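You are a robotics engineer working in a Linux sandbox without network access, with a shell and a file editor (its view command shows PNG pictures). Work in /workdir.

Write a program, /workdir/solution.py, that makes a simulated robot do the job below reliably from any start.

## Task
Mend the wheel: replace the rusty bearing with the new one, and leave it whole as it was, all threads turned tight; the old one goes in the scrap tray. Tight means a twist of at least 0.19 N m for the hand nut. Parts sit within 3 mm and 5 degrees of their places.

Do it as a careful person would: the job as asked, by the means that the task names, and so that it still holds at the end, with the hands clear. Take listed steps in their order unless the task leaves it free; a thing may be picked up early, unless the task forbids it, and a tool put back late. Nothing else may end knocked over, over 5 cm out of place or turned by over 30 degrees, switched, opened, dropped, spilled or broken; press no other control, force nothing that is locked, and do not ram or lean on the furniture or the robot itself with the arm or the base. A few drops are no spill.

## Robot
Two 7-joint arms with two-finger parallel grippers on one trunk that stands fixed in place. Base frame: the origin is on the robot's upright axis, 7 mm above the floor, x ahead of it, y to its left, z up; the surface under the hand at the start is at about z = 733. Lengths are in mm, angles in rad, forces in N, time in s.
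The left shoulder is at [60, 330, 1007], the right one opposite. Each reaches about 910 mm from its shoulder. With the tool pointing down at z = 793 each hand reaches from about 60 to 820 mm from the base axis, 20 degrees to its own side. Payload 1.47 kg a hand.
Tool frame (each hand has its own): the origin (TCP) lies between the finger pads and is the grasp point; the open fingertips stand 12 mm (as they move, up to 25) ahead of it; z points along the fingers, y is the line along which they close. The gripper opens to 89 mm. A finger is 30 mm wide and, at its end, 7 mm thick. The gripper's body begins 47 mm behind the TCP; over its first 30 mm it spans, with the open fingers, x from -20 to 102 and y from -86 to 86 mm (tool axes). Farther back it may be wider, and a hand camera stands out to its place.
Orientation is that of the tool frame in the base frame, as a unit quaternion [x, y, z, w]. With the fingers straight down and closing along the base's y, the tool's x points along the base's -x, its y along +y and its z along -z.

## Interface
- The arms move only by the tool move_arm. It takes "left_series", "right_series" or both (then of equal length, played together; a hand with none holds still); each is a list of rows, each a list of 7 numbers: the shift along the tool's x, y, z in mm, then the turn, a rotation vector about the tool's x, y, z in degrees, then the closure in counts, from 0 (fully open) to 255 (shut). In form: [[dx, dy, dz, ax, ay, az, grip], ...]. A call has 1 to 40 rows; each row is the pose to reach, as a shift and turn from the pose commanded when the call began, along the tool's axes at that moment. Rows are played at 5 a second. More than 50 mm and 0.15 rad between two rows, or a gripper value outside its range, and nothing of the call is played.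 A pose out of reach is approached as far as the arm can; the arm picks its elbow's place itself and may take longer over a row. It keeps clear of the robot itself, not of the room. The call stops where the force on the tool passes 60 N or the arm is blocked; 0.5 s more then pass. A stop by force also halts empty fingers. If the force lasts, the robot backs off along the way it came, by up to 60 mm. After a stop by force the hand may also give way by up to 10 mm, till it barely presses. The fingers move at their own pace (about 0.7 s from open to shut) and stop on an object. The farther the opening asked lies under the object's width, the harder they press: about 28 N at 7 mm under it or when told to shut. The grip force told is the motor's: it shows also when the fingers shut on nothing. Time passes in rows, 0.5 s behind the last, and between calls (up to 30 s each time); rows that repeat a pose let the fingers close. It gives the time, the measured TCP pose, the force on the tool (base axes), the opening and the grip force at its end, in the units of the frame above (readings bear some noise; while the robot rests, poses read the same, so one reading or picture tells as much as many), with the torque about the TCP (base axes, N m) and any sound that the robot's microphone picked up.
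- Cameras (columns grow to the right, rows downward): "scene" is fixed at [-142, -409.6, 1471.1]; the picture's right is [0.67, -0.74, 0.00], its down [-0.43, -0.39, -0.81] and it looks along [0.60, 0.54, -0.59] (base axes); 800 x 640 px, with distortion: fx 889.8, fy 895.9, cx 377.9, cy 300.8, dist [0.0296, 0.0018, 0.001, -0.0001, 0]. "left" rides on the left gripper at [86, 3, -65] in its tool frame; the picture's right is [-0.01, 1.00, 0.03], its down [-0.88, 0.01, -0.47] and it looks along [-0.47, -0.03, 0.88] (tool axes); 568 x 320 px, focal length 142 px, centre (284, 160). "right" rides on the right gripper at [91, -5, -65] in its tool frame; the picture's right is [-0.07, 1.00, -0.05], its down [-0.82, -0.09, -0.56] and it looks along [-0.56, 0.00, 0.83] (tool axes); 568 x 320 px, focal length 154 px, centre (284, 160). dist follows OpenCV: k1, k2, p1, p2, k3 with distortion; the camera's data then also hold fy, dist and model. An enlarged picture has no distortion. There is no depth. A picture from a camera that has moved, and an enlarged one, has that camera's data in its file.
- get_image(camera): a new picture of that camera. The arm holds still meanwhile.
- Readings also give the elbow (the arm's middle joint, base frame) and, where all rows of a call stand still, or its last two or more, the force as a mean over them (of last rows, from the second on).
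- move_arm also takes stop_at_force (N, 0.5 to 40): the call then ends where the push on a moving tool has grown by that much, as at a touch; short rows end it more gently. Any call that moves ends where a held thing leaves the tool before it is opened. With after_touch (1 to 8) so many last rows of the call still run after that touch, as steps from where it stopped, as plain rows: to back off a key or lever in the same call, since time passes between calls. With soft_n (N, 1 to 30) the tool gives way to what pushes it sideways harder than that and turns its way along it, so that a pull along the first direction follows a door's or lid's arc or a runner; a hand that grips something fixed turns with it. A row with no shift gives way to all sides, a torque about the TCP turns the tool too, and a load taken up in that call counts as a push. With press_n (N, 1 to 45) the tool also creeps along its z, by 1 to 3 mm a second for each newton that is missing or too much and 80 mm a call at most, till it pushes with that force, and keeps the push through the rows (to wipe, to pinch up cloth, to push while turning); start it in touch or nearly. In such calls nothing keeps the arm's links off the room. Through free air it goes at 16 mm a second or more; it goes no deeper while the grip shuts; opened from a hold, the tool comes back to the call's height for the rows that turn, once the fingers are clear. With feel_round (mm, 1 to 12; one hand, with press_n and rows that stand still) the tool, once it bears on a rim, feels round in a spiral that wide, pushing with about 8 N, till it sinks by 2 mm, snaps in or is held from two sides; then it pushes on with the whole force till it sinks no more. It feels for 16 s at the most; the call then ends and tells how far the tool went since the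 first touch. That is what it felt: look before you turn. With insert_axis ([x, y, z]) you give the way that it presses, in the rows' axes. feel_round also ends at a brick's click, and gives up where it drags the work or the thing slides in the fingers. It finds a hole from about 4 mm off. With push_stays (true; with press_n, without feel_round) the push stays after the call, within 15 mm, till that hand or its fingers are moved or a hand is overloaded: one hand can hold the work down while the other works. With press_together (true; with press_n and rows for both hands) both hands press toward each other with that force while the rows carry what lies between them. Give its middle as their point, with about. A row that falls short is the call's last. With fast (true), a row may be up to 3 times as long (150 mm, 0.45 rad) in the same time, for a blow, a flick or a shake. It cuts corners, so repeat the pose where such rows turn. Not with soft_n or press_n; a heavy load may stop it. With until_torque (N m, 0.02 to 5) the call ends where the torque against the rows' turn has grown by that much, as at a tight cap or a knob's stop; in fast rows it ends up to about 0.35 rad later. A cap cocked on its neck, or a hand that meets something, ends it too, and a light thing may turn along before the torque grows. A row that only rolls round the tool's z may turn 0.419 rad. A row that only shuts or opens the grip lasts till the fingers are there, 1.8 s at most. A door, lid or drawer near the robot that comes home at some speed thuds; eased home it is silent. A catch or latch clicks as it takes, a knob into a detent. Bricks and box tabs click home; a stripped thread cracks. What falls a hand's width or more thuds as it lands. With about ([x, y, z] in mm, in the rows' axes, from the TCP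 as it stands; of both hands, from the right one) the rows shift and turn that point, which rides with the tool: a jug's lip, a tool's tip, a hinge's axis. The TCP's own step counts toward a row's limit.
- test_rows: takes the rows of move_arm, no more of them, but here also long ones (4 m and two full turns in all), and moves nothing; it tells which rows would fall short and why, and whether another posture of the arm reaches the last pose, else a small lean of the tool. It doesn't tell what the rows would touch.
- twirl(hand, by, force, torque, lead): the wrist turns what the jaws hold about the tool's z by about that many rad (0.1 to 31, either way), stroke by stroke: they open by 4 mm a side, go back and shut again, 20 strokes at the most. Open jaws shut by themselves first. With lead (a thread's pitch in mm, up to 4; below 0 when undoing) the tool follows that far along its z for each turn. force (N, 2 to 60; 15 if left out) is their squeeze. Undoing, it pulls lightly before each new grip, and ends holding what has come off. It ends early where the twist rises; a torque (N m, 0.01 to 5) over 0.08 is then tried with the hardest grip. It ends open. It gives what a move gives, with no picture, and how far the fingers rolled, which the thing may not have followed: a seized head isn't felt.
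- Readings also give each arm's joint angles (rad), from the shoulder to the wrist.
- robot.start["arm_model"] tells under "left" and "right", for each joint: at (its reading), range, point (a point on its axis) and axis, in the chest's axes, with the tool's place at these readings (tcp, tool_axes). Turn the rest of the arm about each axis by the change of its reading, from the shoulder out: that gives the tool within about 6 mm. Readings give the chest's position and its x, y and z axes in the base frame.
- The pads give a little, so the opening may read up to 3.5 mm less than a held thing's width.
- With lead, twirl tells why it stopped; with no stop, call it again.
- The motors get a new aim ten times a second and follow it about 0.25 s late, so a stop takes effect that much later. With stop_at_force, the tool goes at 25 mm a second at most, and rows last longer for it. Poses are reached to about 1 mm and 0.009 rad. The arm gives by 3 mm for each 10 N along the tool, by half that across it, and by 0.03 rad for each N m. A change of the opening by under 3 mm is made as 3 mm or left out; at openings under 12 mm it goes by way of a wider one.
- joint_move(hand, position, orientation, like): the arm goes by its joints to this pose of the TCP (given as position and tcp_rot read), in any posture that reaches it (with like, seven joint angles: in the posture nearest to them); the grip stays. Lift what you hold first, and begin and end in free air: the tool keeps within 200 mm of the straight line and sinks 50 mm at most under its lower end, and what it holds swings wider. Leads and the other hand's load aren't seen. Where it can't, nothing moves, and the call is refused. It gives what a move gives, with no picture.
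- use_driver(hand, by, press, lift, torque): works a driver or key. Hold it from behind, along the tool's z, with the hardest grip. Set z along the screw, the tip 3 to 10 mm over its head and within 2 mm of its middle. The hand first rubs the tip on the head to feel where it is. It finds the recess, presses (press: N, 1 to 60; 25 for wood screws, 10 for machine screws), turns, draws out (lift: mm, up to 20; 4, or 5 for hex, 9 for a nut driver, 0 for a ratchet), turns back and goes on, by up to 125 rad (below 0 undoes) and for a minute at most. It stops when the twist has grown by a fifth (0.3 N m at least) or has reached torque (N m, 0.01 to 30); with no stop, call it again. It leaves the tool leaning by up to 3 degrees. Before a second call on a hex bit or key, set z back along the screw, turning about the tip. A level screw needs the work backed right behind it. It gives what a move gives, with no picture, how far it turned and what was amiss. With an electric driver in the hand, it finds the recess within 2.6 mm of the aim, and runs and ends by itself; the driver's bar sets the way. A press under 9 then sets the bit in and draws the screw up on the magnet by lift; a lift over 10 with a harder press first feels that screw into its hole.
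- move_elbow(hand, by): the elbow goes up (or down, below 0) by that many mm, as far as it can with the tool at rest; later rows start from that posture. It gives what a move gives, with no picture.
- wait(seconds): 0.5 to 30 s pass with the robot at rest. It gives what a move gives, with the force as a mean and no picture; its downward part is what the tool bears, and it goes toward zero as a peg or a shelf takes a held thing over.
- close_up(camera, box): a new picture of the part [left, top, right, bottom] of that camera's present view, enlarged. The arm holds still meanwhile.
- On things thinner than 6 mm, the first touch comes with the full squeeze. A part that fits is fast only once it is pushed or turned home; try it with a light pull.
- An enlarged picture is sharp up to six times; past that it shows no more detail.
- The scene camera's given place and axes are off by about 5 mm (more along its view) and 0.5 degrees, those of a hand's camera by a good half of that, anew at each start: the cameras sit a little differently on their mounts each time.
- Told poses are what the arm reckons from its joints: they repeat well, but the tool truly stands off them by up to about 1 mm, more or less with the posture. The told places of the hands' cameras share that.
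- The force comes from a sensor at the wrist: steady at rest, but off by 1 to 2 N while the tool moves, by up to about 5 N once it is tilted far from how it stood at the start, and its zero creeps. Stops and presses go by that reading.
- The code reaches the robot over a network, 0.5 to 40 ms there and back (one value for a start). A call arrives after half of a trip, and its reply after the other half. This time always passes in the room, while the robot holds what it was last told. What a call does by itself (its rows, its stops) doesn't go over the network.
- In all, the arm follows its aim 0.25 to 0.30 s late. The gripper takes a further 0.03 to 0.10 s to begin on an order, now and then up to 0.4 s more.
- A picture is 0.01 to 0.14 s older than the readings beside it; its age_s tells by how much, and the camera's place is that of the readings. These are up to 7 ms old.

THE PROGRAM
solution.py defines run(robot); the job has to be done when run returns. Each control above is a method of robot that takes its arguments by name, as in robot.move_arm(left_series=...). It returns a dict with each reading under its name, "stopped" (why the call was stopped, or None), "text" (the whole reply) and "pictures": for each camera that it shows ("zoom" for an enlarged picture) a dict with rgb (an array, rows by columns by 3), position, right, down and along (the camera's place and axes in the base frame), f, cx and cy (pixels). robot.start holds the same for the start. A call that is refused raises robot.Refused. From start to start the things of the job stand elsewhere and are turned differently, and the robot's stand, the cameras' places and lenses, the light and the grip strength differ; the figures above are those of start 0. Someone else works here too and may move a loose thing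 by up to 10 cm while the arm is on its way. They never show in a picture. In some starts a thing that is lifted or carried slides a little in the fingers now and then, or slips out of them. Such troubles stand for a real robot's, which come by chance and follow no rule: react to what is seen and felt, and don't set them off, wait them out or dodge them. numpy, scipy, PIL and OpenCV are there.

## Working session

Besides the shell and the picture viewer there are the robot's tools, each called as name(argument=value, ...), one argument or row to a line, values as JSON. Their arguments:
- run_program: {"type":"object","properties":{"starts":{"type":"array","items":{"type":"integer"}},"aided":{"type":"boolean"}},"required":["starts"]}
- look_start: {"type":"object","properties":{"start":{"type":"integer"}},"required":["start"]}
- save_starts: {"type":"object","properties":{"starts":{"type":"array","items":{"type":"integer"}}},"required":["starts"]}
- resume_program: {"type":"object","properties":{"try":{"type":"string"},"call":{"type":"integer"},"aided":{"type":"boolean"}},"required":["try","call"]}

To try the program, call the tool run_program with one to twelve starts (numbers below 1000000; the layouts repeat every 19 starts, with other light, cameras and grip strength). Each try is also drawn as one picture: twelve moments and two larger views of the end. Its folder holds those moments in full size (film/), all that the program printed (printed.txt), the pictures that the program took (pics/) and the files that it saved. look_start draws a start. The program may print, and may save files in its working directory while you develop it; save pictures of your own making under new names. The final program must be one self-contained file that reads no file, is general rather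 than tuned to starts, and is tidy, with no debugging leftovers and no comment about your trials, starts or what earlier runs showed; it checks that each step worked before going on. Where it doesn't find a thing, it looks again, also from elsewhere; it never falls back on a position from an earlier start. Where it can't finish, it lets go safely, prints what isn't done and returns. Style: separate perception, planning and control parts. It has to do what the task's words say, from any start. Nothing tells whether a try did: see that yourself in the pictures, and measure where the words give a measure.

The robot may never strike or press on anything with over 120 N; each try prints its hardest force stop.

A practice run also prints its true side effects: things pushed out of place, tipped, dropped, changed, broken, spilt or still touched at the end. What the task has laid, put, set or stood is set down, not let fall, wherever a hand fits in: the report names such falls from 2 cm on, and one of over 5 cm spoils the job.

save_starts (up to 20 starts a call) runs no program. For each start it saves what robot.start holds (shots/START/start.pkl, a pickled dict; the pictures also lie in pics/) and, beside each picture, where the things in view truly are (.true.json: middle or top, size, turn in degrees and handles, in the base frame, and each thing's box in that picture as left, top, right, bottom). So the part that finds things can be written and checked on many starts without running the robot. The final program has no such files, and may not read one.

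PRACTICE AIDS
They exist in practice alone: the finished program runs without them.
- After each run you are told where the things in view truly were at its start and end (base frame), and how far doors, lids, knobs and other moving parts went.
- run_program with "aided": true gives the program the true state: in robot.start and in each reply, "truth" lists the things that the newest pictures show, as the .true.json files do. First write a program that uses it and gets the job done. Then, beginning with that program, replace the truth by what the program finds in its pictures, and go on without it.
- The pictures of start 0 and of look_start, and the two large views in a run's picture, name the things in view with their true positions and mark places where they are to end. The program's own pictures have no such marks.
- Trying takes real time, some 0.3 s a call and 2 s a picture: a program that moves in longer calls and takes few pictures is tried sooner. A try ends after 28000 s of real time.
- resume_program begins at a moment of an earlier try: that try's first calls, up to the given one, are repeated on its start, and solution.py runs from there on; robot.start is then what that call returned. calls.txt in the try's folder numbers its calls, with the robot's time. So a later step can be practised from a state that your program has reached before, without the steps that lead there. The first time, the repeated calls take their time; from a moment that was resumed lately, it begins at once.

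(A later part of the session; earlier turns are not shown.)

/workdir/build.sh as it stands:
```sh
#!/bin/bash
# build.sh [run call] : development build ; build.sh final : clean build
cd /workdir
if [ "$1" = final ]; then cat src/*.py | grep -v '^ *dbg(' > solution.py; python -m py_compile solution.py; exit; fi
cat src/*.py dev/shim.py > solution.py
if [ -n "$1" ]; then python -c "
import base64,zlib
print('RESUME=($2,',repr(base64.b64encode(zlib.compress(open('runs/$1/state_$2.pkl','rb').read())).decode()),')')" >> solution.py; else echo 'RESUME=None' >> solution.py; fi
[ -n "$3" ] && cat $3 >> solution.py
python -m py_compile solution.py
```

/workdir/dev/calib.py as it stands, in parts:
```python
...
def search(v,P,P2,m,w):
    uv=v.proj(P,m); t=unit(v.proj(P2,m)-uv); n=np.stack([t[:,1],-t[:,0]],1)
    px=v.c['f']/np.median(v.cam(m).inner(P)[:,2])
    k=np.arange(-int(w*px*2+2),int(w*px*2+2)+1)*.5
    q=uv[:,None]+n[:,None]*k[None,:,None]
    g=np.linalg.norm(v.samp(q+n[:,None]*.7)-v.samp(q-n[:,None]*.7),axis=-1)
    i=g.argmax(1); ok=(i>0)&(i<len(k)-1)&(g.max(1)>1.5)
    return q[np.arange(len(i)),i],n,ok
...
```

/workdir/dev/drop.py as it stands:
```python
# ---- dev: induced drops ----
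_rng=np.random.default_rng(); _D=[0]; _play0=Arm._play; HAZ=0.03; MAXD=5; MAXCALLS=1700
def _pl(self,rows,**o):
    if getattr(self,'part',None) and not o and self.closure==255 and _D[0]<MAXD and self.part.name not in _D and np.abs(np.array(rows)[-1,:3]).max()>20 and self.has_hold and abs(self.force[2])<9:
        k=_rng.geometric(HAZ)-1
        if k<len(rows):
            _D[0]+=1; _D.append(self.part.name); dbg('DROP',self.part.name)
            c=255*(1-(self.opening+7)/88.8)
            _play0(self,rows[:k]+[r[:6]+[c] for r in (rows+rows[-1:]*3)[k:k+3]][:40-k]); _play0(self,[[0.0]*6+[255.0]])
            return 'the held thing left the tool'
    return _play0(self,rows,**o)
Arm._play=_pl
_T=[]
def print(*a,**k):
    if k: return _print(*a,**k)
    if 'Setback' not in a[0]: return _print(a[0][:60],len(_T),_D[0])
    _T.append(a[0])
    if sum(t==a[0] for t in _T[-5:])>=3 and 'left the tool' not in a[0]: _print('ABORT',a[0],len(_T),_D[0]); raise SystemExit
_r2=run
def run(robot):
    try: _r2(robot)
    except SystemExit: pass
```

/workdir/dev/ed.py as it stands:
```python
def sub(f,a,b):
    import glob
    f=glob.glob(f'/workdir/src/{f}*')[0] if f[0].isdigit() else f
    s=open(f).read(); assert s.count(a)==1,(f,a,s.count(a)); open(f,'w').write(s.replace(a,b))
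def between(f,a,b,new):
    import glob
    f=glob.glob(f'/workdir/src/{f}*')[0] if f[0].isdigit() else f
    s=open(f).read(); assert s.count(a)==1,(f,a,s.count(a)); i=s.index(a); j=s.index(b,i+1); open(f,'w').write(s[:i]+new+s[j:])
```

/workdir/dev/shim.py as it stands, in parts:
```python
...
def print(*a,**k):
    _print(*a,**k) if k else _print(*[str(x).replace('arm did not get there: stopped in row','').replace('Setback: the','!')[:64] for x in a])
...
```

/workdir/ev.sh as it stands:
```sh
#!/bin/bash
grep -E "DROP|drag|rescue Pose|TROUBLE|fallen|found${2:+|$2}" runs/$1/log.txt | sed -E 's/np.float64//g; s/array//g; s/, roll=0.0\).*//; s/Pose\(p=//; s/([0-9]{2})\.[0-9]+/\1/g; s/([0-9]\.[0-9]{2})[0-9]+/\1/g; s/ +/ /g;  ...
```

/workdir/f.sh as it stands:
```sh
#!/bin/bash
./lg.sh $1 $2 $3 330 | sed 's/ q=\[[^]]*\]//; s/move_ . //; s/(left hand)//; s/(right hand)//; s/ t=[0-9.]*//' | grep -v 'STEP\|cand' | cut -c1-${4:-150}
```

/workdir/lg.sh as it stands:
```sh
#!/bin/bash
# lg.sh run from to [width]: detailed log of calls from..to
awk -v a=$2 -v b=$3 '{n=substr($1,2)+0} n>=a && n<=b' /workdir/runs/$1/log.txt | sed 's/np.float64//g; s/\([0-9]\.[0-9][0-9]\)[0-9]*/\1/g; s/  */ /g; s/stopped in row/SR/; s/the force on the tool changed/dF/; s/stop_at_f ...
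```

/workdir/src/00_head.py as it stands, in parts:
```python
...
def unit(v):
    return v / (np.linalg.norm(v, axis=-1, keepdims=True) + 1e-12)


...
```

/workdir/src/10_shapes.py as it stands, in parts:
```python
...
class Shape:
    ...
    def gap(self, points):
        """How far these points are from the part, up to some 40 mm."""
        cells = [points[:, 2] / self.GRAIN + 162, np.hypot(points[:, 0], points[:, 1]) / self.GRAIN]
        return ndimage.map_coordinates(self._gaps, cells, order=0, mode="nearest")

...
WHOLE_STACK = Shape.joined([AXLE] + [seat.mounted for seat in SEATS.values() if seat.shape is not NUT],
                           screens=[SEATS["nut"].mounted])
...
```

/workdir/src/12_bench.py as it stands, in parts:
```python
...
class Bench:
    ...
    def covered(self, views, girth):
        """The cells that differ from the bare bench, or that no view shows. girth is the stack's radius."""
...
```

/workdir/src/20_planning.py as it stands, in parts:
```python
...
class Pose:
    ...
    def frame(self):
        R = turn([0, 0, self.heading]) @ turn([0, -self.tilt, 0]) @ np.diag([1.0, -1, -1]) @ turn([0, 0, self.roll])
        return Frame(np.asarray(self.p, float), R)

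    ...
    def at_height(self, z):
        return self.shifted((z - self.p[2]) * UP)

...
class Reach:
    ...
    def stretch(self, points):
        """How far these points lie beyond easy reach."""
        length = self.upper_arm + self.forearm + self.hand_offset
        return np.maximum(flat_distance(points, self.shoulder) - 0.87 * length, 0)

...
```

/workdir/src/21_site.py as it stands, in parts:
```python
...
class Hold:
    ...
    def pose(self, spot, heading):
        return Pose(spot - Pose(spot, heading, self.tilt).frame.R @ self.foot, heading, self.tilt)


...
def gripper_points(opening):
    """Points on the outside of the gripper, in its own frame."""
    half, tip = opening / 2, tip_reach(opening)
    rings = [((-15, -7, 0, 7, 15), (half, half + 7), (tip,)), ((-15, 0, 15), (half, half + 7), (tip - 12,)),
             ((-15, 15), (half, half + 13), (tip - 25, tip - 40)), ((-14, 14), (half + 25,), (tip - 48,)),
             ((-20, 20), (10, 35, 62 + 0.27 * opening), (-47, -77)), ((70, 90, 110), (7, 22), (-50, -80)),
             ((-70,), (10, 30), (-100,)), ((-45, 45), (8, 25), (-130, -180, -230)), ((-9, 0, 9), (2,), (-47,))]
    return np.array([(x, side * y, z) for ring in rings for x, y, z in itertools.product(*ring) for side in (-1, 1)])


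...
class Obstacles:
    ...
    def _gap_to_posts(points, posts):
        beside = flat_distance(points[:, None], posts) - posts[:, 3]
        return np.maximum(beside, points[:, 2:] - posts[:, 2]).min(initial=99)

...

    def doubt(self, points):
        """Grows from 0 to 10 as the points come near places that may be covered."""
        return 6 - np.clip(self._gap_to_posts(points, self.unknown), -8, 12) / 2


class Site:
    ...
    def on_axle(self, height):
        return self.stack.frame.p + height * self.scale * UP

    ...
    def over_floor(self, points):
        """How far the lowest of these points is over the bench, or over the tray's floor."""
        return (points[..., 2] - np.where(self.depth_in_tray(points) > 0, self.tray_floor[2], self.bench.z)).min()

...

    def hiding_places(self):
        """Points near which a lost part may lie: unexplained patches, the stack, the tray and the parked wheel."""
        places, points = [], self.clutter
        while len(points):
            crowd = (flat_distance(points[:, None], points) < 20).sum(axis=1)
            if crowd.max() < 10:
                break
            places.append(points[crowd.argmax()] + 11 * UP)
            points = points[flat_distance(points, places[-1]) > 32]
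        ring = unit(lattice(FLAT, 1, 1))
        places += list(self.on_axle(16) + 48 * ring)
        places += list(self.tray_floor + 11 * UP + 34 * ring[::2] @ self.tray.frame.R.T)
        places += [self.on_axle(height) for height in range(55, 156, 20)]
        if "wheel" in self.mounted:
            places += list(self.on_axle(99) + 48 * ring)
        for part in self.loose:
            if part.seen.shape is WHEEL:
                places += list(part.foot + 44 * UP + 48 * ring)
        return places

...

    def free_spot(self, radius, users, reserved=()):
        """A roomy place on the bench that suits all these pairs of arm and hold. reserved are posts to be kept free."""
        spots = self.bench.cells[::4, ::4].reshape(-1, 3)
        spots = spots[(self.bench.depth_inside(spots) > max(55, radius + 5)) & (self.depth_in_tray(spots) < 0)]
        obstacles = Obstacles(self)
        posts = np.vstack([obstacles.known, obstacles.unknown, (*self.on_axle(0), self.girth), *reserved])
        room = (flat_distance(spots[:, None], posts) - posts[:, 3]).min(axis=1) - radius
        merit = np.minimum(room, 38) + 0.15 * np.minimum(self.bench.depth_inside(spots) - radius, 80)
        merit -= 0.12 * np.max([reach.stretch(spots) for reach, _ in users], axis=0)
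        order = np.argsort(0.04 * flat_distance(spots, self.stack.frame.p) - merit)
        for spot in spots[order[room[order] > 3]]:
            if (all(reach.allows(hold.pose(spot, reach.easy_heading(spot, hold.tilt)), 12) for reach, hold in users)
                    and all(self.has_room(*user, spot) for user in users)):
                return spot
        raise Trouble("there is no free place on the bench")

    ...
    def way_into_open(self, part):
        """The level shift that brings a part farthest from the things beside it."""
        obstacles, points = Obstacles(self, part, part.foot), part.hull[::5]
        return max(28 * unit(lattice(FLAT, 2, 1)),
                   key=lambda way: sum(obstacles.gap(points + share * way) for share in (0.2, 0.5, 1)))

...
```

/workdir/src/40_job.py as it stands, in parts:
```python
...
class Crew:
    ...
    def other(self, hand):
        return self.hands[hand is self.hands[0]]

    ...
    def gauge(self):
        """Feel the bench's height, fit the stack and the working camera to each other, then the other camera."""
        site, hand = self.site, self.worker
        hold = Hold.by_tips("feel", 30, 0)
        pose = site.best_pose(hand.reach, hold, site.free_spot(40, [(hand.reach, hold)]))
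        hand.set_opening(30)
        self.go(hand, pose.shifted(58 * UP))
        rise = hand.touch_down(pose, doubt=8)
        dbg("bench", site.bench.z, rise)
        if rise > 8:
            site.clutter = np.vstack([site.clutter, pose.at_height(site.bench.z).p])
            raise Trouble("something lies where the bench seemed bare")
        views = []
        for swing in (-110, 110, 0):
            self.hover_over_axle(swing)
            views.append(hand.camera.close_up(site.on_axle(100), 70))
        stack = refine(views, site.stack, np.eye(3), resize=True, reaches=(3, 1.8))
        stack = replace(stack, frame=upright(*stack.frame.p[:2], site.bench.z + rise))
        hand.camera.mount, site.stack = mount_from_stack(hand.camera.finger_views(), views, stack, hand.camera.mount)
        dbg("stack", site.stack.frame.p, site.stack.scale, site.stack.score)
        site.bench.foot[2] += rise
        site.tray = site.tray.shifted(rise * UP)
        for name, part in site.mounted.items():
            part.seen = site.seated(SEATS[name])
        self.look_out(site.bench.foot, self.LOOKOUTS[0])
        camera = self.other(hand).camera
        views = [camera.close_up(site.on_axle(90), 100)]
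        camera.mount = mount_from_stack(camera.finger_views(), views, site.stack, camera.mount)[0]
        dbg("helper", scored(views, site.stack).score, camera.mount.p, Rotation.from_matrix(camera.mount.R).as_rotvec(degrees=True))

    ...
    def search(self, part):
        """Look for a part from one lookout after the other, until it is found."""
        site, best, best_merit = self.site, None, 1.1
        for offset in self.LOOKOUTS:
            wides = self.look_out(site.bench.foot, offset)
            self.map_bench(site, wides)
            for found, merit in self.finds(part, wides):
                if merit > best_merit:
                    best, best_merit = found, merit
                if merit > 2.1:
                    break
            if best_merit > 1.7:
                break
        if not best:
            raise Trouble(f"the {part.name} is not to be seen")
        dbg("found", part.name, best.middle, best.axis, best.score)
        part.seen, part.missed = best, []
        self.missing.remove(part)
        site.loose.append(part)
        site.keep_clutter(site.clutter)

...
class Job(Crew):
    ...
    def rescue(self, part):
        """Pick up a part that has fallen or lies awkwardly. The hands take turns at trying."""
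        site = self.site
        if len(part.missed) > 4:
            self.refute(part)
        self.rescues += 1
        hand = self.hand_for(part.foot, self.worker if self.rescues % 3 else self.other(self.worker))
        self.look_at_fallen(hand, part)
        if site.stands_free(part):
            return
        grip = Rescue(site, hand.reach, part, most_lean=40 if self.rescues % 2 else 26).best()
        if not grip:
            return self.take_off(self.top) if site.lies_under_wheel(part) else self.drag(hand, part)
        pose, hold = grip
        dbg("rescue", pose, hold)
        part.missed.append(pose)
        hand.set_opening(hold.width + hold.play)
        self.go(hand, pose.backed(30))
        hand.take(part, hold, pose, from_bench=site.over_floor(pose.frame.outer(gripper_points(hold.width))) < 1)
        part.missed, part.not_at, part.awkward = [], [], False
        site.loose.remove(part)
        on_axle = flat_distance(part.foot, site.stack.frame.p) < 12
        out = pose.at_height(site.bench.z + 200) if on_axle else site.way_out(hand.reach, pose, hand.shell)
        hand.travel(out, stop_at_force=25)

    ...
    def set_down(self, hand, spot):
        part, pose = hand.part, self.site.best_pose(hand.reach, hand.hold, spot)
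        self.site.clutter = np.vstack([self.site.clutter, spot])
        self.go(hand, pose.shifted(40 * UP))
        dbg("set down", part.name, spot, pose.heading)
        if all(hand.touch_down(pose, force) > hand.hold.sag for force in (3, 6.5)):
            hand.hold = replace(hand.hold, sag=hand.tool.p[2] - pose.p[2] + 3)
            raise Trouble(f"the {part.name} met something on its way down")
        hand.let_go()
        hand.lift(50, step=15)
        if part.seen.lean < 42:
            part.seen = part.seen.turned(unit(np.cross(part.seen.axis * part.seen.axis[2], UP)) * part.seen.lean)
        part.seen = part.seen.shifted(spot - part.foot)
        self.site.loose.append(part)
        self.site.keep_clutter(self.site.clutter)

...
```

```bash
cd /workdir && cat > /tmp/e1.py <<'EOF'
exec(open('/workdir/dev/ed.py').read())
sub('21','''             ((-20, 20), (10, 35, 62 + 0.27 * opening), (-47, -77)), ((70, 90, 110), (7, 22), (-50, -80)),
''','''             ((-20, 20), np.linspace(10, 62 + 0.27 * opening, 5), (-47, -77)), ((70, 90, 110), (7, 22), (-50, -80)),
''')
sub('21','''        posts = np.vstack([obstacles.known, obstacles.unknown, (*self.on_axle(0), self.girth), *reserved])
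''','''        stack = (*self.on_axle(0), WHOLE_STACK.radius * self.scale)
        posts = np.vstack([obstacles.known, obstacles.unknown, stack, *reserved])
''')
sub('21','''        merit -= 0.12 * np.max([reach.stretch(spots) for reach, _ in users], axis=0)
''','''        merit -= 0.12 * np.max([reach.stretch(spots) for reach, _ in users], axis=0)
        merit -= 0.4 * np.minimum(self.clutter_under_way(spots, radius + 10), 20)
''')
sub('21','''    def free_spot(self, radius''','''    def clutter_under_way(self, spots, radius):
        """Over how many unexplained places a part of this radius would be carried from the axle to each spot."""
        ways, places = (spots - self.stack.frame.p)[:, :2], (self.clutter - self.stack.frame.p)[:, :2]
        along, aside = unit(ways) @ places.T, unit(ways) @ (places[:, ::-1] * [1, -1]).T
        return ((along > 100) & (along < np.linalg.norm(ways, axis=1)[:, None]) & (np.abs(aside) < radius)).sum(axis=1)

    def free_spot(self, radius''')
sub('21','''    def doubt(self, points):
        """Grows from 0 to 10 as the points come near places that may be covered."""
''','''    def sure_gap(self, points):
        """The gap that is left even if all doubtful places are covered."""
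        return min(self.gap(points), self._gap_to_posts(points, self.unknown) - 10)

    def doubt(self, points):
        """Grows from 0 to 10 as the points come near places that may be covered."""
''')
sub('21','''sum(obstacles.gap(points + share * way) for share''','''sum(obstacles.sure_gap(points + share * way) for share''')
sub('40','''        """Look for a part from one lookout after the other, until it is found."""
        site, best, best_merit = self.site, None, 1.1
''','''        """Look for a part from one lookout after the other. After each look in vain, a find must be more convincing."""
        site, best, best_merit = self.site, None, 1.1
        enough = 1.7 + 0.45 * len(part.not_at)
''')
sub('40','''                if merit > 2.1:
                    break
            if best_merit > 1.7:
''','''                if merit > enough + 0.4:
                    break
            if best_merit > enough:
''')
sub('40','''        if not grip:
            return self.take_off''','''        if not grip or len(part.missed) == 3 and site.over_floor(part.foot) < 3:
            return self.take_off''')
sub('40','''        part.missed, part.not_at, part.awkward = [], [], False
        site.loose.remove(part)
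''','''        part.missed, part.not_at, part.awkward = [], [], False
        site.loose.remove(part)
        site.shun(part.foot)
''')
sub('40','''        self.site.clutter = np.vstack([self.site.clutter, spot])
''','''        self.site.shun(spot)
''')
sub('40','''            site.clutter = np.vstack([site.clutter, pose.at_height(site.bench.z).p])
''','''            site.shun(pose.at_height(site.bench.z).p)
''')
sub('21','''    def hiding_places(self):''','''    def shun(self, spot):
        self.clutter = np.vstack([self.clutter, spot])

    def hiding_places(self):''')
EOF
python /tmp/e1.py; grep -n "^def unit" -A3 src/00_head.py; ./build.sh; cat dev/fb.py | head -50; ls runs/040_start158 | head -70 | tr '\n' ' '
```

```text
26:def unit(v):
27-    return v / (np.linalg.norm(v, axis=-1, keepdims=True) + 1e-12)
28-
29-
exec(open('/workdir/dev/lib.py').read()); exec(open('/workdir/dev/st.py').read())
def cases(runs):
    for r in runs:
        R=Run(r); sts=sorted(int(f.split('_')[-1][:-4]) for f in glob.glob(R.d+'state_*.pkl'))
        for l in open(R.d+'log.txt'):
            m=re.match(r'#(\d+) fallen ([a-z ]+) \[',l)
            if not m: continue
            n=int(m[1]); s0=max(s for s in sts if s<n); j=state(r,s0); part=next(p for p in j.site.loose if p.name==m[2])
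            ks=[k for k in sorted(R.by) if s0<k<=n][1::2]
            yield r,n,j,part,[R.view(k).expect(j.site.surfaces(part)) for k in ks]
calls.txt film film.png log.txt pics printed.txt solution.py state_0.pkl state_150.pkl state_155.pkl state_16.pkl state_163.pkl state_168.pkl state_176.pkl state_181.pkl state_189.pkl state_194.pkl state_202.pkl state_207.pkl state_217.pkl state_225.pkl state_228.pkl state_240.pkl state_245.pkl state_251.pkl state_261.pkl state_268.pkl state_273.pkl state_281.pkl state_288.pkl state_291.pkl state_299.pkl state_315.pkl state_318.pkl state_326.pkl state_341.pkl state_344.pkl state_353.pkl state_360.pkl state_363.pkl state_371.pkl state_42.pkl state_455.pkl state_464.pkl state_472.pkl state_491.pkl state_509.pkl state_512.pkl state_73.pkl state_76.pkl state_85.pkl state_90.pkl views.pkl 
```

```bash
cd /workdir && python - <<'EOF'
exec(open('/workdir/dev/ed.py').read())
sub('21','"""The gap that is left even if all doubtful places are covered."""','"""The gap that is left if things lie on all doubtful places, and a little beyond them."""')
EOF
./build.sh final; python dev/names.py solution.py; awk 'length>120' solution.py; ./build.sh; cat dev/drop.py >> solution.py; sed -i "s/if sum(t==a\[0\] for t in _T\[-5:\])>=3/if sum(t==a[0] for t in _T[-7:])>=5/" dev/drop.py solution.py; grep -n "_T\[-" solution.py | cut -c1-80; df -h /workdir | tail -1
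```

```text
undefined self in top
unused eye in outline
never used: []
unknown attrs: ['Refused']
long lines: 0
2407:    if sum(t==a[0] for t in _T[-7:])>=5 and 'left the tool' not in a[0]: _p
/dev/vda        252G   11G   71G  14% /
```

run_program(
  starts=[155,162,167,165,166,168,169,170],
)

```text
start 155: the program ran to its end; ended at 659 s after 517 calls; force stops 0; side effects: none; picture: runs/041_start155/film.png
truly, at the start (base frame, mm): bearing middle [390.0, -25.0, 742.0], turned 157.0 degrees; tyred wheel middle [613.0, 33.0, 809.0], turned -133.0 degrees; bearing middle [613.0, 33.0, 833.0], turned -133.0 degrees; thrust washer middle [613.0, 33.0, 844.0], turned -133.0 degrees; hand nut middle [613.0, 33.0, 854.0], turned 49.0 degrees; axle cap middle [613.0, 33.0, 870.0], turned -133.0 degrees; scrap tray top [516.0, 100.0, 736.0], turned -51.0 degrees; scrap tray middle [516.0, 100.0, 748.0], turned -51.0 degrees
truly, at the end (base frame, mm): tyred wheel middle [614.0, 33.0, 809.0], turned -148.0 degrees; bearing middle [614.0, 33.0, 833.0], turned -126.0 degrees; thrust washer middle [614.0, 33.0, 844.0], turned -133.0 degrees; hand nut middle [613.0, 33.0, 853.0], turned 29.0 degrees; axle cap middle [613.0, 33.0, 870.0], turned -134.0 degrees; rusty bearing middle [516.0, 97.0, 746.0], turned -132.0 degrees; scrap tray top [516.0, 100.0, 736.0], turned -51.0 degrees; door middle [288.0, -913.0, 991.0], turned to 0.0 degrees (shut 0.0, open 100.0)
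truly, parts that move: door turns from 0 (shut) to 100 (open) degrees: 0 at the start, 0 to 0 on the way, 0 at the end
The wheel is mended. 3 2

start 162: the program ran to its end; ended at 1002 s after 820 calls; force stops 0; side effects: none; picture: runs/041_start162/film.png
truly, at the start (base frame, mm): bearing middle [499.0, -149.0, 751.0], turned -61.0 degrees; tyred wheel middle [558.0, -26.0, 819.0], turned -90.0 degrees; bearing middle [558.0, -26.0, 843.0], turned -90.0 degrees; thrust washer middle [558.0, -26.0, 854.0], turned -90.0 degrees; hand nut middle [558.0, -26.0, 863.0], turned -90.0 degrees; axle cap middle [558.0, -26.0, 880.0], turned -90.0 degrees; scrap tray top [378.0, -201.0, 745.0], turned 172.0 degrees; wood block middle [410.0, 59.0, 748.0], turned -49.0 degrees; scrap tray middle [378.0, -201.0, 757.0], turned 172.0 degrees
truly, at the end (base frame, mm): tyred wheel middle [557.0, -26.0, 819.0], turned -90.0 degrees; bearing middle [558.0, -26.0, 843.0], turned 35.0 degrees; thrust washer middle [558.0, -25.0, 854.0], turned 129.0 degrees; hand nut middle [558.0, -26.0, 863.0], turned -45.0 degrees; axle cap middle [558.0, -26.0, 880.0], turned -103.0 degrees; rusty bearing middle [378.0, -199.0, 755.0], turned -90.0 degrees; scrap tray top [378.0, -201.0, 745.0], turned 172.0 degrees; touch-up caddy middle [527.0, 477.0, 766.0], turned -64.0 degrees; scrap tray middle [378.0, -201.0, 757.0], turned 172.0 degrees
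The wheel is mended. 4 3

start 167: the program ran to its end; ended at 1661 s after 1701 calls; force stops 0; side effects: none; picture: runs/041_start167/film.png
truly, at the start (base frame, mm): bearing middle [336.0, -132.0, 747.0], turned 32.0 degrees; tyred wheel middle [533.0, -31.0, 813.0], turned -94.0 degrees; bearing middle [533.0, -31.0, 837.0], turned -94.0 degrees; thrust washer middle [533.0, -31.0, 849.0], turned -94.0 degrees; hand nut middle [533.0, -31.0, 857.0], turned -94.0 degrees; axle cap middle [533.0, -31.0, 874.0], turned -94.0 degrees; scrap tray top [519.0, -178.0, 741.0], turned 59.0 degrees; scrap tray middle [519.0, -178.0, 752.0], turned 59.0 degrees; wood block middle [449.0, 114.0, 745.0], turned -78.0 degrees
truly, at the end (base frame, mm): 
CALL CAP

start 165: the program ran to its end; ended at 633 s after 522 calls; force stops 0; side effects: none; picture: runs/041_start165/film.png
truly, at the start (base frame, mm): 
truly, at the end (base frame, mm): tyred wheel middle [475.0, -59.0, 823.0], turned -94.0 degrees; bearing middle [476.0, -59.0, 847.0], turned -85.0 degrees; thrust washer middle [476.0, -59.0, 858.0], turned -99.0 degrees; hand nut middle [476.0, -59.0, 866.0], turned 149.0 degrees; axle cap middle [476.0, -59.0, 882.0], turned -94.0 degrees; rusty bearing middle [335.0, -92.0, 762.0], turned -67.0 degrees; scrap tray top [338.0, -91.0, 753.0], turned 68.0 degrees; touch-up caddy middle [449.0, 424.0, 774.0], turned -84.0 degrees
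The wheel is mended. 1 1

start 166: the program ran to its end; ended at 720 s after 555 calls; force stops 0; side effects: none; picture: runs/041_start166/film.png
truly, at the start (base frame, mm): tyred wheel middle [494.0, -10.0, 818.0], turned -95.0 degrees; bearing middle [316.0, -115.0, 749.0], turned 50.0 degrees; thrust washer middle [494.0, -10.0, 855.0], turned -95.0 degrees; hand nut middle [494.0, -10.0, 864.0], turned -95.0 degrees; axle cap middle [494.0, -10.0, 881.0], turned -95.0 degrees; rusty bearing middle [494.0, -10.0, 843.0], turned -95.0 degrees; scrap tray top [486.0, -137.0, 744.0], turned 78.0 degrees; wood block middle [355.0, 88.0, 756.0], turned 86.0 degrees; scrap tray middle [486.0, -137.0, 756.0], turned 78.0 degrees; leaflet middle [686.0, -79.0, 873.0], turned -91.0 degrees
truly, at the end (base frame, mm): 
The wheel is mended. 5 5

start 168: the program ran to its end; ended at 583 s after 443 calls; force stops 0; side effects: none; picture: runs/041_start168/film.png
truly, at the start (base frame, mm): tyred wheel middle [588.0, 45.0, 815.0], turned -129.0 degrees; bearing middle [490.0, 136.0, 750.0], turned 76.0 degrees; thrust washer middle [588.0, 45.0, 850.0], turned -129.0 degrees; hand nut middle [588.0, 45.0, 858.0], turned -129.0 degrees; axle cap middle [588.0, 45.0, 874.0], turned -129.0 degrees; rusty bearing middle [588.0, 45.0, 839.0], turned -129.0 degrees; scrap tray top [434.0, -57.0, 745.0], turned 104.0 degrees; scrap tray middle [434.0, -57.0, 755.0], turned 104.0 degrees; leaflet middle [758.0, -117.0, 888.0], turned -128.0 degrees; wood block middle [586.0, 247.0, 748.0], turned -178.0 degrees
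truly, at the end (base frame, mm): tyred wheel middle [588.0, 45.0, 815.0], turned 66.0 degrees; bearing middle [588.0, 45.0, 839.0], turned -77.0 degrees; thrust washer middle [588.0, 45.0, 851.0], turned 43.0 degrees; hand nut middle [588.0, 45.0, 858.0], turned -122.0 degrees; axle cap middle [588.0, 45.0, 874.0], turned -130.0 degrees; rusty bearing middle [439.0, -79.0, 754.0], turned 156.0 degrees; scrap tray top [443.0, -97.0, 745.0], turned 94.0 degrees; door middle [325.0, -920.0, 1000.0], turned to 0.0 degrees (shut 0.0, open 100.0)
truly, parts that move: door turns from 0 (shut) to 100 (open) degrees: 0 at the start, 0 to 0 on the way, 0 at the end; light switch rocker turns from -7 (shut) to 7 (open) degrees: 7 at the start, 7 to 7 on the way, 7 at the end
The wheel is mended. 5 3

start 169: the program ran to its end; ended at 1642 s after 1564 calls; force stops 0; side effects: none; picture: runs/041_start169/film.png
truly, at the start (base frame, mm): tyred wheel middle [583.0, 111.0, 824.0], turned -83.0 degrees; bearing middle [430.0, 40.0, 754.0], turned -101.0 degrees; thrust washer middle [583.0, 111.0, 860.0], turned -83.0 degrees; hand nut middle [583.0, 111.0, 870.0], turned 29.0 degrees; axle cap middle [583.0, 111.0, 886.0], turned -83.0 degrees; rusty bearing middle [583.0, 111.0, 848.0], turned -83.0 degrees; scrap tray top [590.0, -66.0, 748.0], turned -65.0 degrees; wood block middle [441.0, 241.0, 752.0], turned -47.0 degrees; scrap tray middle [590.0, -66.0, 758.0], turned -65.0 degrees
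truly, at the end (base frame, mm): brass spacer middle [583.0, 111.0, 824.0], turned -54.0 degrees; tyred wheel middle [583.0, 112.0, 824.0], turned -89.0 degrees; bearing middle [113.0, 153.0, 56.0], turned -37.0 degrees; thrust washer middle [470.0, -123.0, 746.0], turned -106.0 degrees; hand nut middle [453.0, -36.0, 751.0], turned -119.0 degrees; axle cap middle [463.0, 151.0, 754.0], turned 136.0 degrees; rusty bearing middle [595.0, -63.0, 758.0], turned 148.0 degrees; scrap tray top [590.0, -66.0, 748.0], turned -65.0 degrees; wood block middle [441.0, 241.0, 752.0], turned -47.0 degrees; scrap tray middle [590.0, -66.0, 758.0], turned -65.0 degrees; touch-up caddy middle [472.0, 556.0, 771.0], turned -97.0 degrees
truly, parts that move: light switch rocker turns from -7 (shut) to 7 (open) degrees: 7 at the start, 7 to 7 on the way, 7 at the end
ABORT Setback: the new bearing lies out of reach 11 4

start 170: the program ran to its end; ended at 672 s after 528 calls; force stops 0; side effects: none; picture: runs/041_start170/film.png
truly, at the start (base frame, mm): tyred wheel middle [618.0, 8.0, 818.0], turned -128.0 degrees; bearing middle [423.0, -59.0, 750.0], turned 102.0 degrees; thrust washer middle [618.0, 8.0, 854.0], turned -128.0 degrees; hand nut middle [618.0, 8.0, 863.0], turned -128.0 degrees; axle cap middle [618.0, 8.0, 879.0], turned -128.0 degrees; rusty bearing middle [618.0, 8.0, 842.0], turned -128.0 degrees; scrap tray top [497.0, -151.0, 744.0], turned -115.0 degrees; scrap tray middle [497.0, -151.0, 755.0], turned -115.0 degrees; wood block middle [638.0, 159.0, 749.0], turned -104.0 degrees
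truly, at the end (base frame, mm): tyred wheel middle [618.0, 8.0, 818.0], turned 135.0 degrees; bearing middle [618.0, 8.0, 843.0], turned -143.0 degrees; thrust washer middle [618.0, 8.0, 855.0], turned 127.0 degrees; hand nut middle [618.0, 8.0, 863.0], turned -53.0 degrees; axle cap middle [618.0, 8.0, 879.0], turned 8.0 degrees; rusty bearing middle [494.0, -149.0, 754.0], turned -161.0 degrees; scrap tray top [494.0, -153.0, 745.0], turned -113.0 degrees
truly, parts that move: light switch rocker turns from -7 (shut) to 7 (open) degrees: 7 at the start, 7 to 7 on the way, 7 at the end
The wheel is mended. 3 3
```

```bash
cd /workdir && ./ev.sh 041_start167 | head -60; echo; ./ev.sh 041_start168 "tray |map " | head -40
```

```text
#84 found new bearing [ 335 -131 746] [0. 0. 1.] 0.78
#95 DROP cap
#97 TROUBLE the right arm did not get there: the held thing left the tool 
#124 found cap [410 -76 746] [ 0. -0. -1.] 0.95
#193 DROP nut
#195 TROUBLE the right arm did not get there: the held thing left the tool 
#204 found nut [424 16 743] [0. 0. 1.] 0.60
#212 DROP washer
#214 TROUBLE the right arm did not get there: the held thing left the tool 
#253 DROP wheel
#255 TROUBLE the right arm did not get there: the held thing left the tool 
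#598 TROUBLE the wheel is not to be seen 
#940 TROUBLE the wheel is not to be seen 
#1281 TROUBLE the wheel is not to be seen 
#1627 TROUBLE the wheel is not to be seen 

#16 map [433 -55 769 ] 101 0.74 [(51, (282)), (141, (262)), (-129, (282)), (-38, (152))]
#46 map [433 -55 769 ] 101 0.74 [(51, (282)), (141, (262)), (-129, (282)), (-38, (152))]
#64 found new bearing [488 136 749] [0. 0. 1.] 0.85
#67 tray [433 -59 769 ] [ 0. -4. 0.] 101 0.89
#166 DROP rusty bearing
#168 TROUBLE the left arm did not get there: the held thing left the tool 
#189 tray [436 -58 769 ] [4. 0. 0.] 101 0.88
#198 DROP new bearing
#200 TROUBLE the right arm did not get there: the held thing left the tool 
#206 map [443 -95 769 ] 101 0.83 [(51, (282)), (141, (262)), (-129, (282)), (-38, (152))]
#231 found new bearing [389 197 749] [0. 0. 1.] 0.91
#279 TROUBLE the fingers shut to 0 mm, not 48 
#285 TROUBLE the washer is not where it seemed to be 
#291 map [443 -95 769 ] 101 0.83 [(51, (282)), (141, (262)), (-129, (282)), (-38, (152))]
#294 found washer [389 162 741] [0. 0. 1.] 0.95
#405 DROP cap
#407 TROUBLE the left arm did not get there: the held thing left the tool 
#414 map [443 -95 769 ] 101 0.83 [(51, (282)), (141, (262)), (-129, (282)), (-38, (152))]
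#416 found cap [468 64 749] [0. 0. 1.] 0.96
```

```bash
cd /workdir && ./ev.sh 041_start169 | head -40
```

```text
#70 found new bearing [429 39 754] [0. 0. 1.] 0.81
#146 DROP nut
#148 TROUBLE the left arm did not get there: the held thing left the tool 
#201 found nut [561 84 844] [-0.71 -0.7 -0.03] 0.40
#211 fallen nut [561 85 843] [0.7 0.72 0.01] 0.52 3
#211 rescue ([558, 82, 865]), heading=-134, tilt=0
#229 DROP washer
#231 TROUBLE the left arm did not get there: the held thing left the tool 
#240 found washer [ 469 -123 746] [0. 0. 1.] 0.96
#249 DROP rusty bearing
#251 TROUBLE the left arm did not get there: the held thing left the tool 
#313 found rusty bearing [582 110 851] [ 0.02 0.03 -1. ] 0.83
#323 fallen rusty bearing [582 110 851] [ 0.03 0.05 -1. ] 0.84 3
#323 rescue ([582, 110, 877]), heading=59, tilt=0
#363 DROP new bearing
#365 TROUBLE the right arm did not get there: the held thing left the tool 
#756 found new bearing [580 111 844] [ 0.28 -0.05 -0.96] 0.27
#768 fallen new bearing [581 110 846] [-0.18 -0.18 0.97] 0.31 3
#768 TROUBLE the new bearing is not where it seemed to be 
#1162 found new bearing [ 584 -131 761] [ 0.26 -0.54 0.8 ] 0.25
#1172 fallen new bearing [ 566 -117 768] [0.84 0.35 0.42] 0.18 3
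#1172 TROUBLE the new bearing is not where it seemed to be 
#1560 found new bearing [610 112 901] [-0.52 0.81 0.27] 0.25
#1560 TROUBLE the new bearing lies out of reach 
#1561 TROUBLE the new bearing lies out of reach 
#1562 TROUBLE the new bearing lies out of reach 
#1563 TROUBLE the new bearing lies out of reach 
#1564 TROUBLE the new bearing lies out of reach 
```

View /workdir/runs/041_start167/film.png

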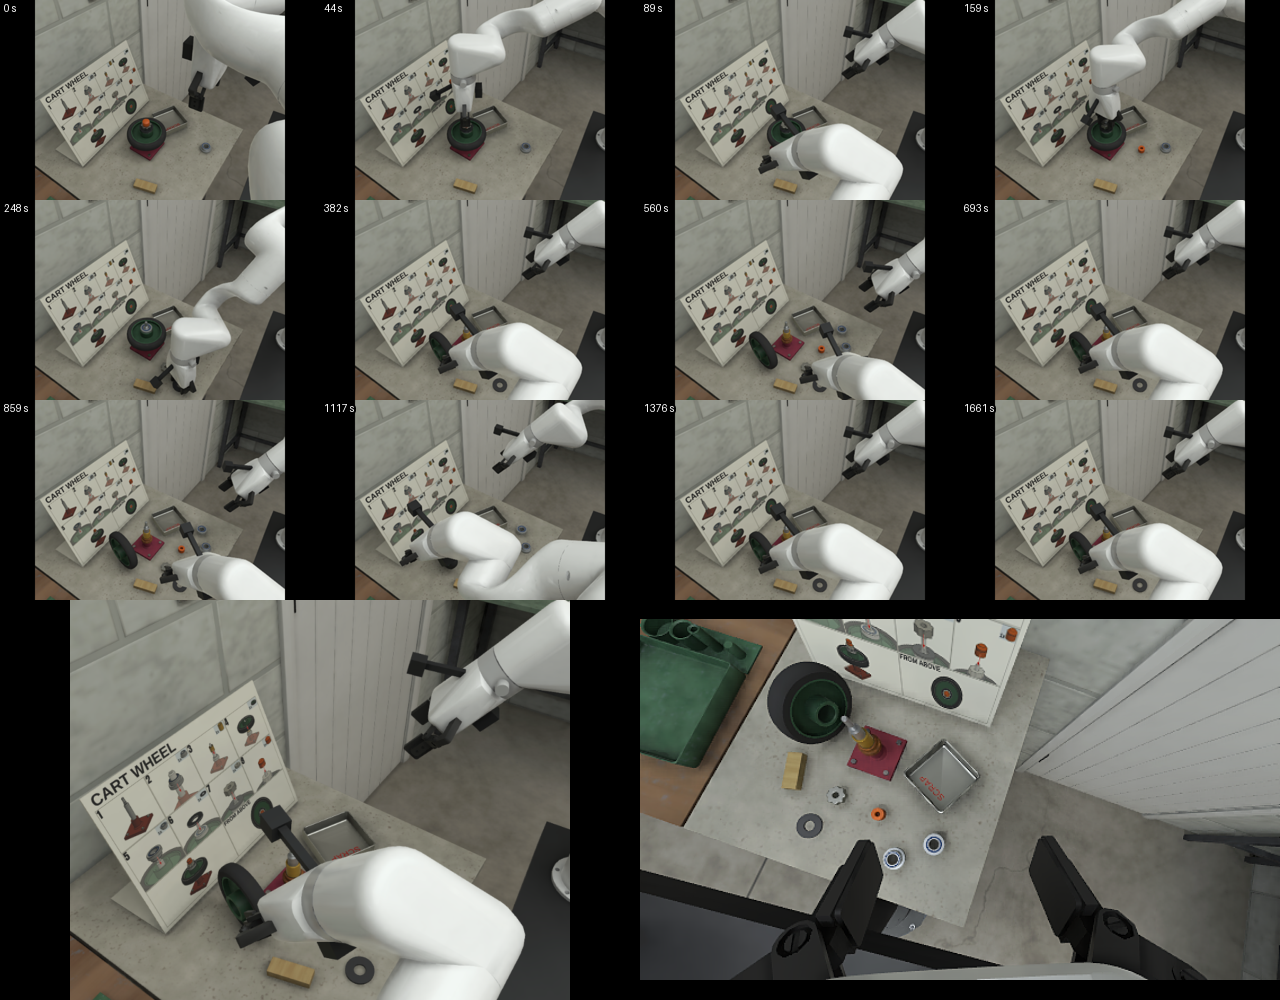

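```bash
cd /workdir && ./f.sh 041_start168 187 206 170; python - <<'EOF'
import glob,re,collections
c=collections.Counter(); n=0
for f in sorted(glob.glob('/workdir/runs/*/log.txt')):
    L=open(f).read().split('\n')
    if any('DROP' in l for l in L): continue
    n+=1
    for i,l in enumerate(L):
        if 'TROUBLE' in l and ('left the tool' in l or 'left the fingers' in l):
            o=[re.search(r' o=([0-9.]+)',x) for x in L[max(0,i-8):i]]
            o=[float(m[1]) for m in o if m and float(m[1])>15]
            nxt=next((x for x in L[i+1:] if re.match(r'#\d+ (found|seat) ',x)),'')
            c[' '.join(nxt.split('[')[0].split()[1:])]+=1
            if 'wheel' in nxt: print(f,l[:60],nxt[:90])
print(n,c)
EOF
```

```text
#187 standing rusty bearing [432.26 -57.8 753.15] [ 0.12 0.7 -0. ] -1.0 0.87 warmth 1.0
#188 p=[390. -15.1 924.7] h=-46.2 tl=10.2 F=[-0.4,0.3,-0.8] Mz=-0.01 o=88.9 
#189 tray [436.14 -58.5 769.8 ] [4. 0. 0.] 101 0.88
#190 p=[ 298.2 480.5 1051. ] h=32.0 tl=0.1 F=[-0.1,0.0,-0.5] Mz=-0.01 o=88.9 
#191 p=[488.4 136.5 822.1] h=107.5 tl=0.1 F=[0.4,0.5,-0.1] Mz=0.01 o=62.7 
#193 standing new bearing [489.59 134.96 749.15] [ 0.71 -1.31 0. ] 0.99 0.82 warmth 0.08
#194 p=[489. 135. 794.4] h=107.5 tl=0.1 F=[0.1,0.6,0.0] Mz=0.01 o=46.7 
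#195 p=[489.3 135.5 779.9] h=107.0 tl=0.1 F=[0.4,0.7,-0.1] Mz=0.01 o=46.7 {'saf': 5} 
#196 p=[489.2 135.3 774.8] h=107.0 tl=0.1 F=[0.1,0.6,0.1] Mz=0.01 o=46.7 {'saf': 5} 
#197 p=[489.2 135.3 774.7] h=107.0 tl=0.1 F=[0.2,0.4,0.1] Mz=0.01 o=32.3 
#198 p=[489.4 135.4 804.5] h=107.0 tl=0.1 F=[0.2,0.4,-1.4] Mz=0.01 o=32.3 
#198 DROP new bearing
#199 p=[409.4 -40.1 983.8] h=91.6 tl=-0.3 F=[0.0,0.6,-0.1] Mz=0.01 o=38.8 ['heard: thud']
#200 p=[409.4 -40. 983.4] h=91.6 tl=-0.4 F=[0.1,0.3,-0.1] Mz=0.01 o=0.0 
#200 TROUBLE the right arm did not get there: the held thing left the tool 
#201 wait r p=[409.4 -40. 983.4] h=91.6 tl=-0.4 F=[0.2,0.5,-0.2] Mz=0.0 o=0.0 {'seconds': 1.5} 
#202 p=[409.4 -40. 983.4] h=91.6 tl=-0.4 F=[-0.1,0.4,-0.2] Mz=0.02 o=46.0 
#203 p=[ 457.4 -155.4 1039.5] h=24.0 tl=40.2 F=[0.5,0.4,0.0] Mz=0.05 o=88.9 
#204 p=[ 457.2 244.3 1040.1] h=-11.9 tl=39.8 F=[-0.1,0.8,-0.4] Mz=-0.11 o=88.9 
#206 map [443.02 -95.26 769.8 ] 101 0.83 [(51,(282.5)),(141,(262.5)),(-129,(282.5)),(-38,(152.5))]
/workdir/runs/023_start26/log.txt #186 TROUBLE the left arm did not get there: stopped in row  #192 seat wheel [ 0.    0.   -0.28] 0.86 warmth 0.03
/workdir/runs/028_start26/log.txt #305 TROUBLE the left arm did not get there: stopped in row  #310 seat wheel [ 0.    0.   -0.35] lean 0.7 0.89 warmth 0.04
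/workdir/runs/031_start123/log.txt #210 TROUBLE the left arm did not get there: stopped in row  #232 found wheel [524.57 303.48 767.61] [0. 0. 1.] 0.9373771210075657
/workdir/runs/031_start124/log.txt #306 TROUBLE the right arm did not get there: stopped in row #328 found wheel [565.52 136.64 766.23] [0. 0. 1.] 0.9249159253692184
/workdir/runs/034_start139/log.txt #287 TROUBLE the left arm did not get there: stopped in row  #304 found wheel [ 502.04 -138.63  767.73] [0. 0. 1.] 0.8887659274087913
123 Counter({'found rusty bearing': 25, 'seat lower bearing': 10, 'found nut': 8, 'found washer': 6, 'found new bearing': 5, '': 3, 'found spacer': 3, 'seat upper bearing': 3, 'found wheel': 3, 'seat wheel': 2, 'found upper bearing': 2, 'seat spacer': 1, 'seat washer': 1})
```

```bash
cd /workdir && ./build.sh final; python dev/names.py solution.py; grep -c dbg solution.py; wc -l solution.py; grep -n "open(\|pickle\|truth" solution.py; sed -n 1,78p solution.py
```

```text
undefined self in top
unused eye in outline
never used: []
unknown attrs: ['Refused']
long lines: 0
0
2285 solution.py
1159:    def way_into_open(self, part):
1947:        way, hold = self.site.way_into_open(part), replace(Hold.by_tips("drag", 0, part.height), play=0)
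"""Mend the cart wheel: take the axle's stack apart, swap the rusty bearing, build it up again.

Lengths are in mm and angles in degrees. The file has four parts: perception (pictures to
poses), planning (grips, free places and paths), control (arm motion) and the job itself.
"""
import contextlib
import itertools
from dataclasses import dataclass, field, replace
from functools import cache, cached_property

import cv2
import numpy as np
from scipy import ndimage
from scipy.optimize import least_squares
from scipy.spatial.transform import Rotation

UP = np.array([0.0, 0.0, 1.0])
FLAT = np.eye(3)[:2]
FULL_OPENING = 88.8


class Trouble(Exception):
    """A step did not work."""


def unit(v):
    return v / (np.linalg.norm(v, axis=-1, keepdims=True) + 1e-12)


def wrap(angle, period=360.0):
    return (angle + period / 2) % period - period / 2


def turn(vector):
    """Rotation matrix of a rotation vector."""
    return Rotation.from_rotvec(np.asarray(vector, float), degrees=True).as_matrix()


def bearing_of(v):
    return float(np.degrees(np.arctan2(v[1], v[0])))


def flat_distance(a, b):
    return np.hypot(a[..., 0] - b[..., 0], a[..., 1] - b[..., 1])


def tip_reach(opening):
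    """How far the fingertips stand ahead of the TCP at this opening."""
    return float(np.interp(opening, [0, 19, 30, 40, 50.7, 60.7, 74.7, 88.8],
                           [24.5, 25, 24.8, 24, 22.6, 20.6, 17.1, 12]))


@dataclass(frozen=True)
class Frame:
    """A rigid pose: origin p, and axes as the columns of R."""
    p: np.ndarray
    R: np.ndarray

    def __matmul__(self, other):
        return Frame(self.p + self.R @ other.p, self.R @ other.R)

    def inverse(self):
        return Frame(-self.R.T @ self.p, self.R.T)

    def outer(self, points):
        return np.asarray(points, float) @ self.R.T + self.p

    def inner(self, points):
        return (np.asarray(points, float) - self.p) @ self.R

    def shifted(self, by):
        return Frame(self.p + by, self.R)


def upright(x, y, z):
    return Frame(np.array([x, y, z], float), np.eye(3))
```

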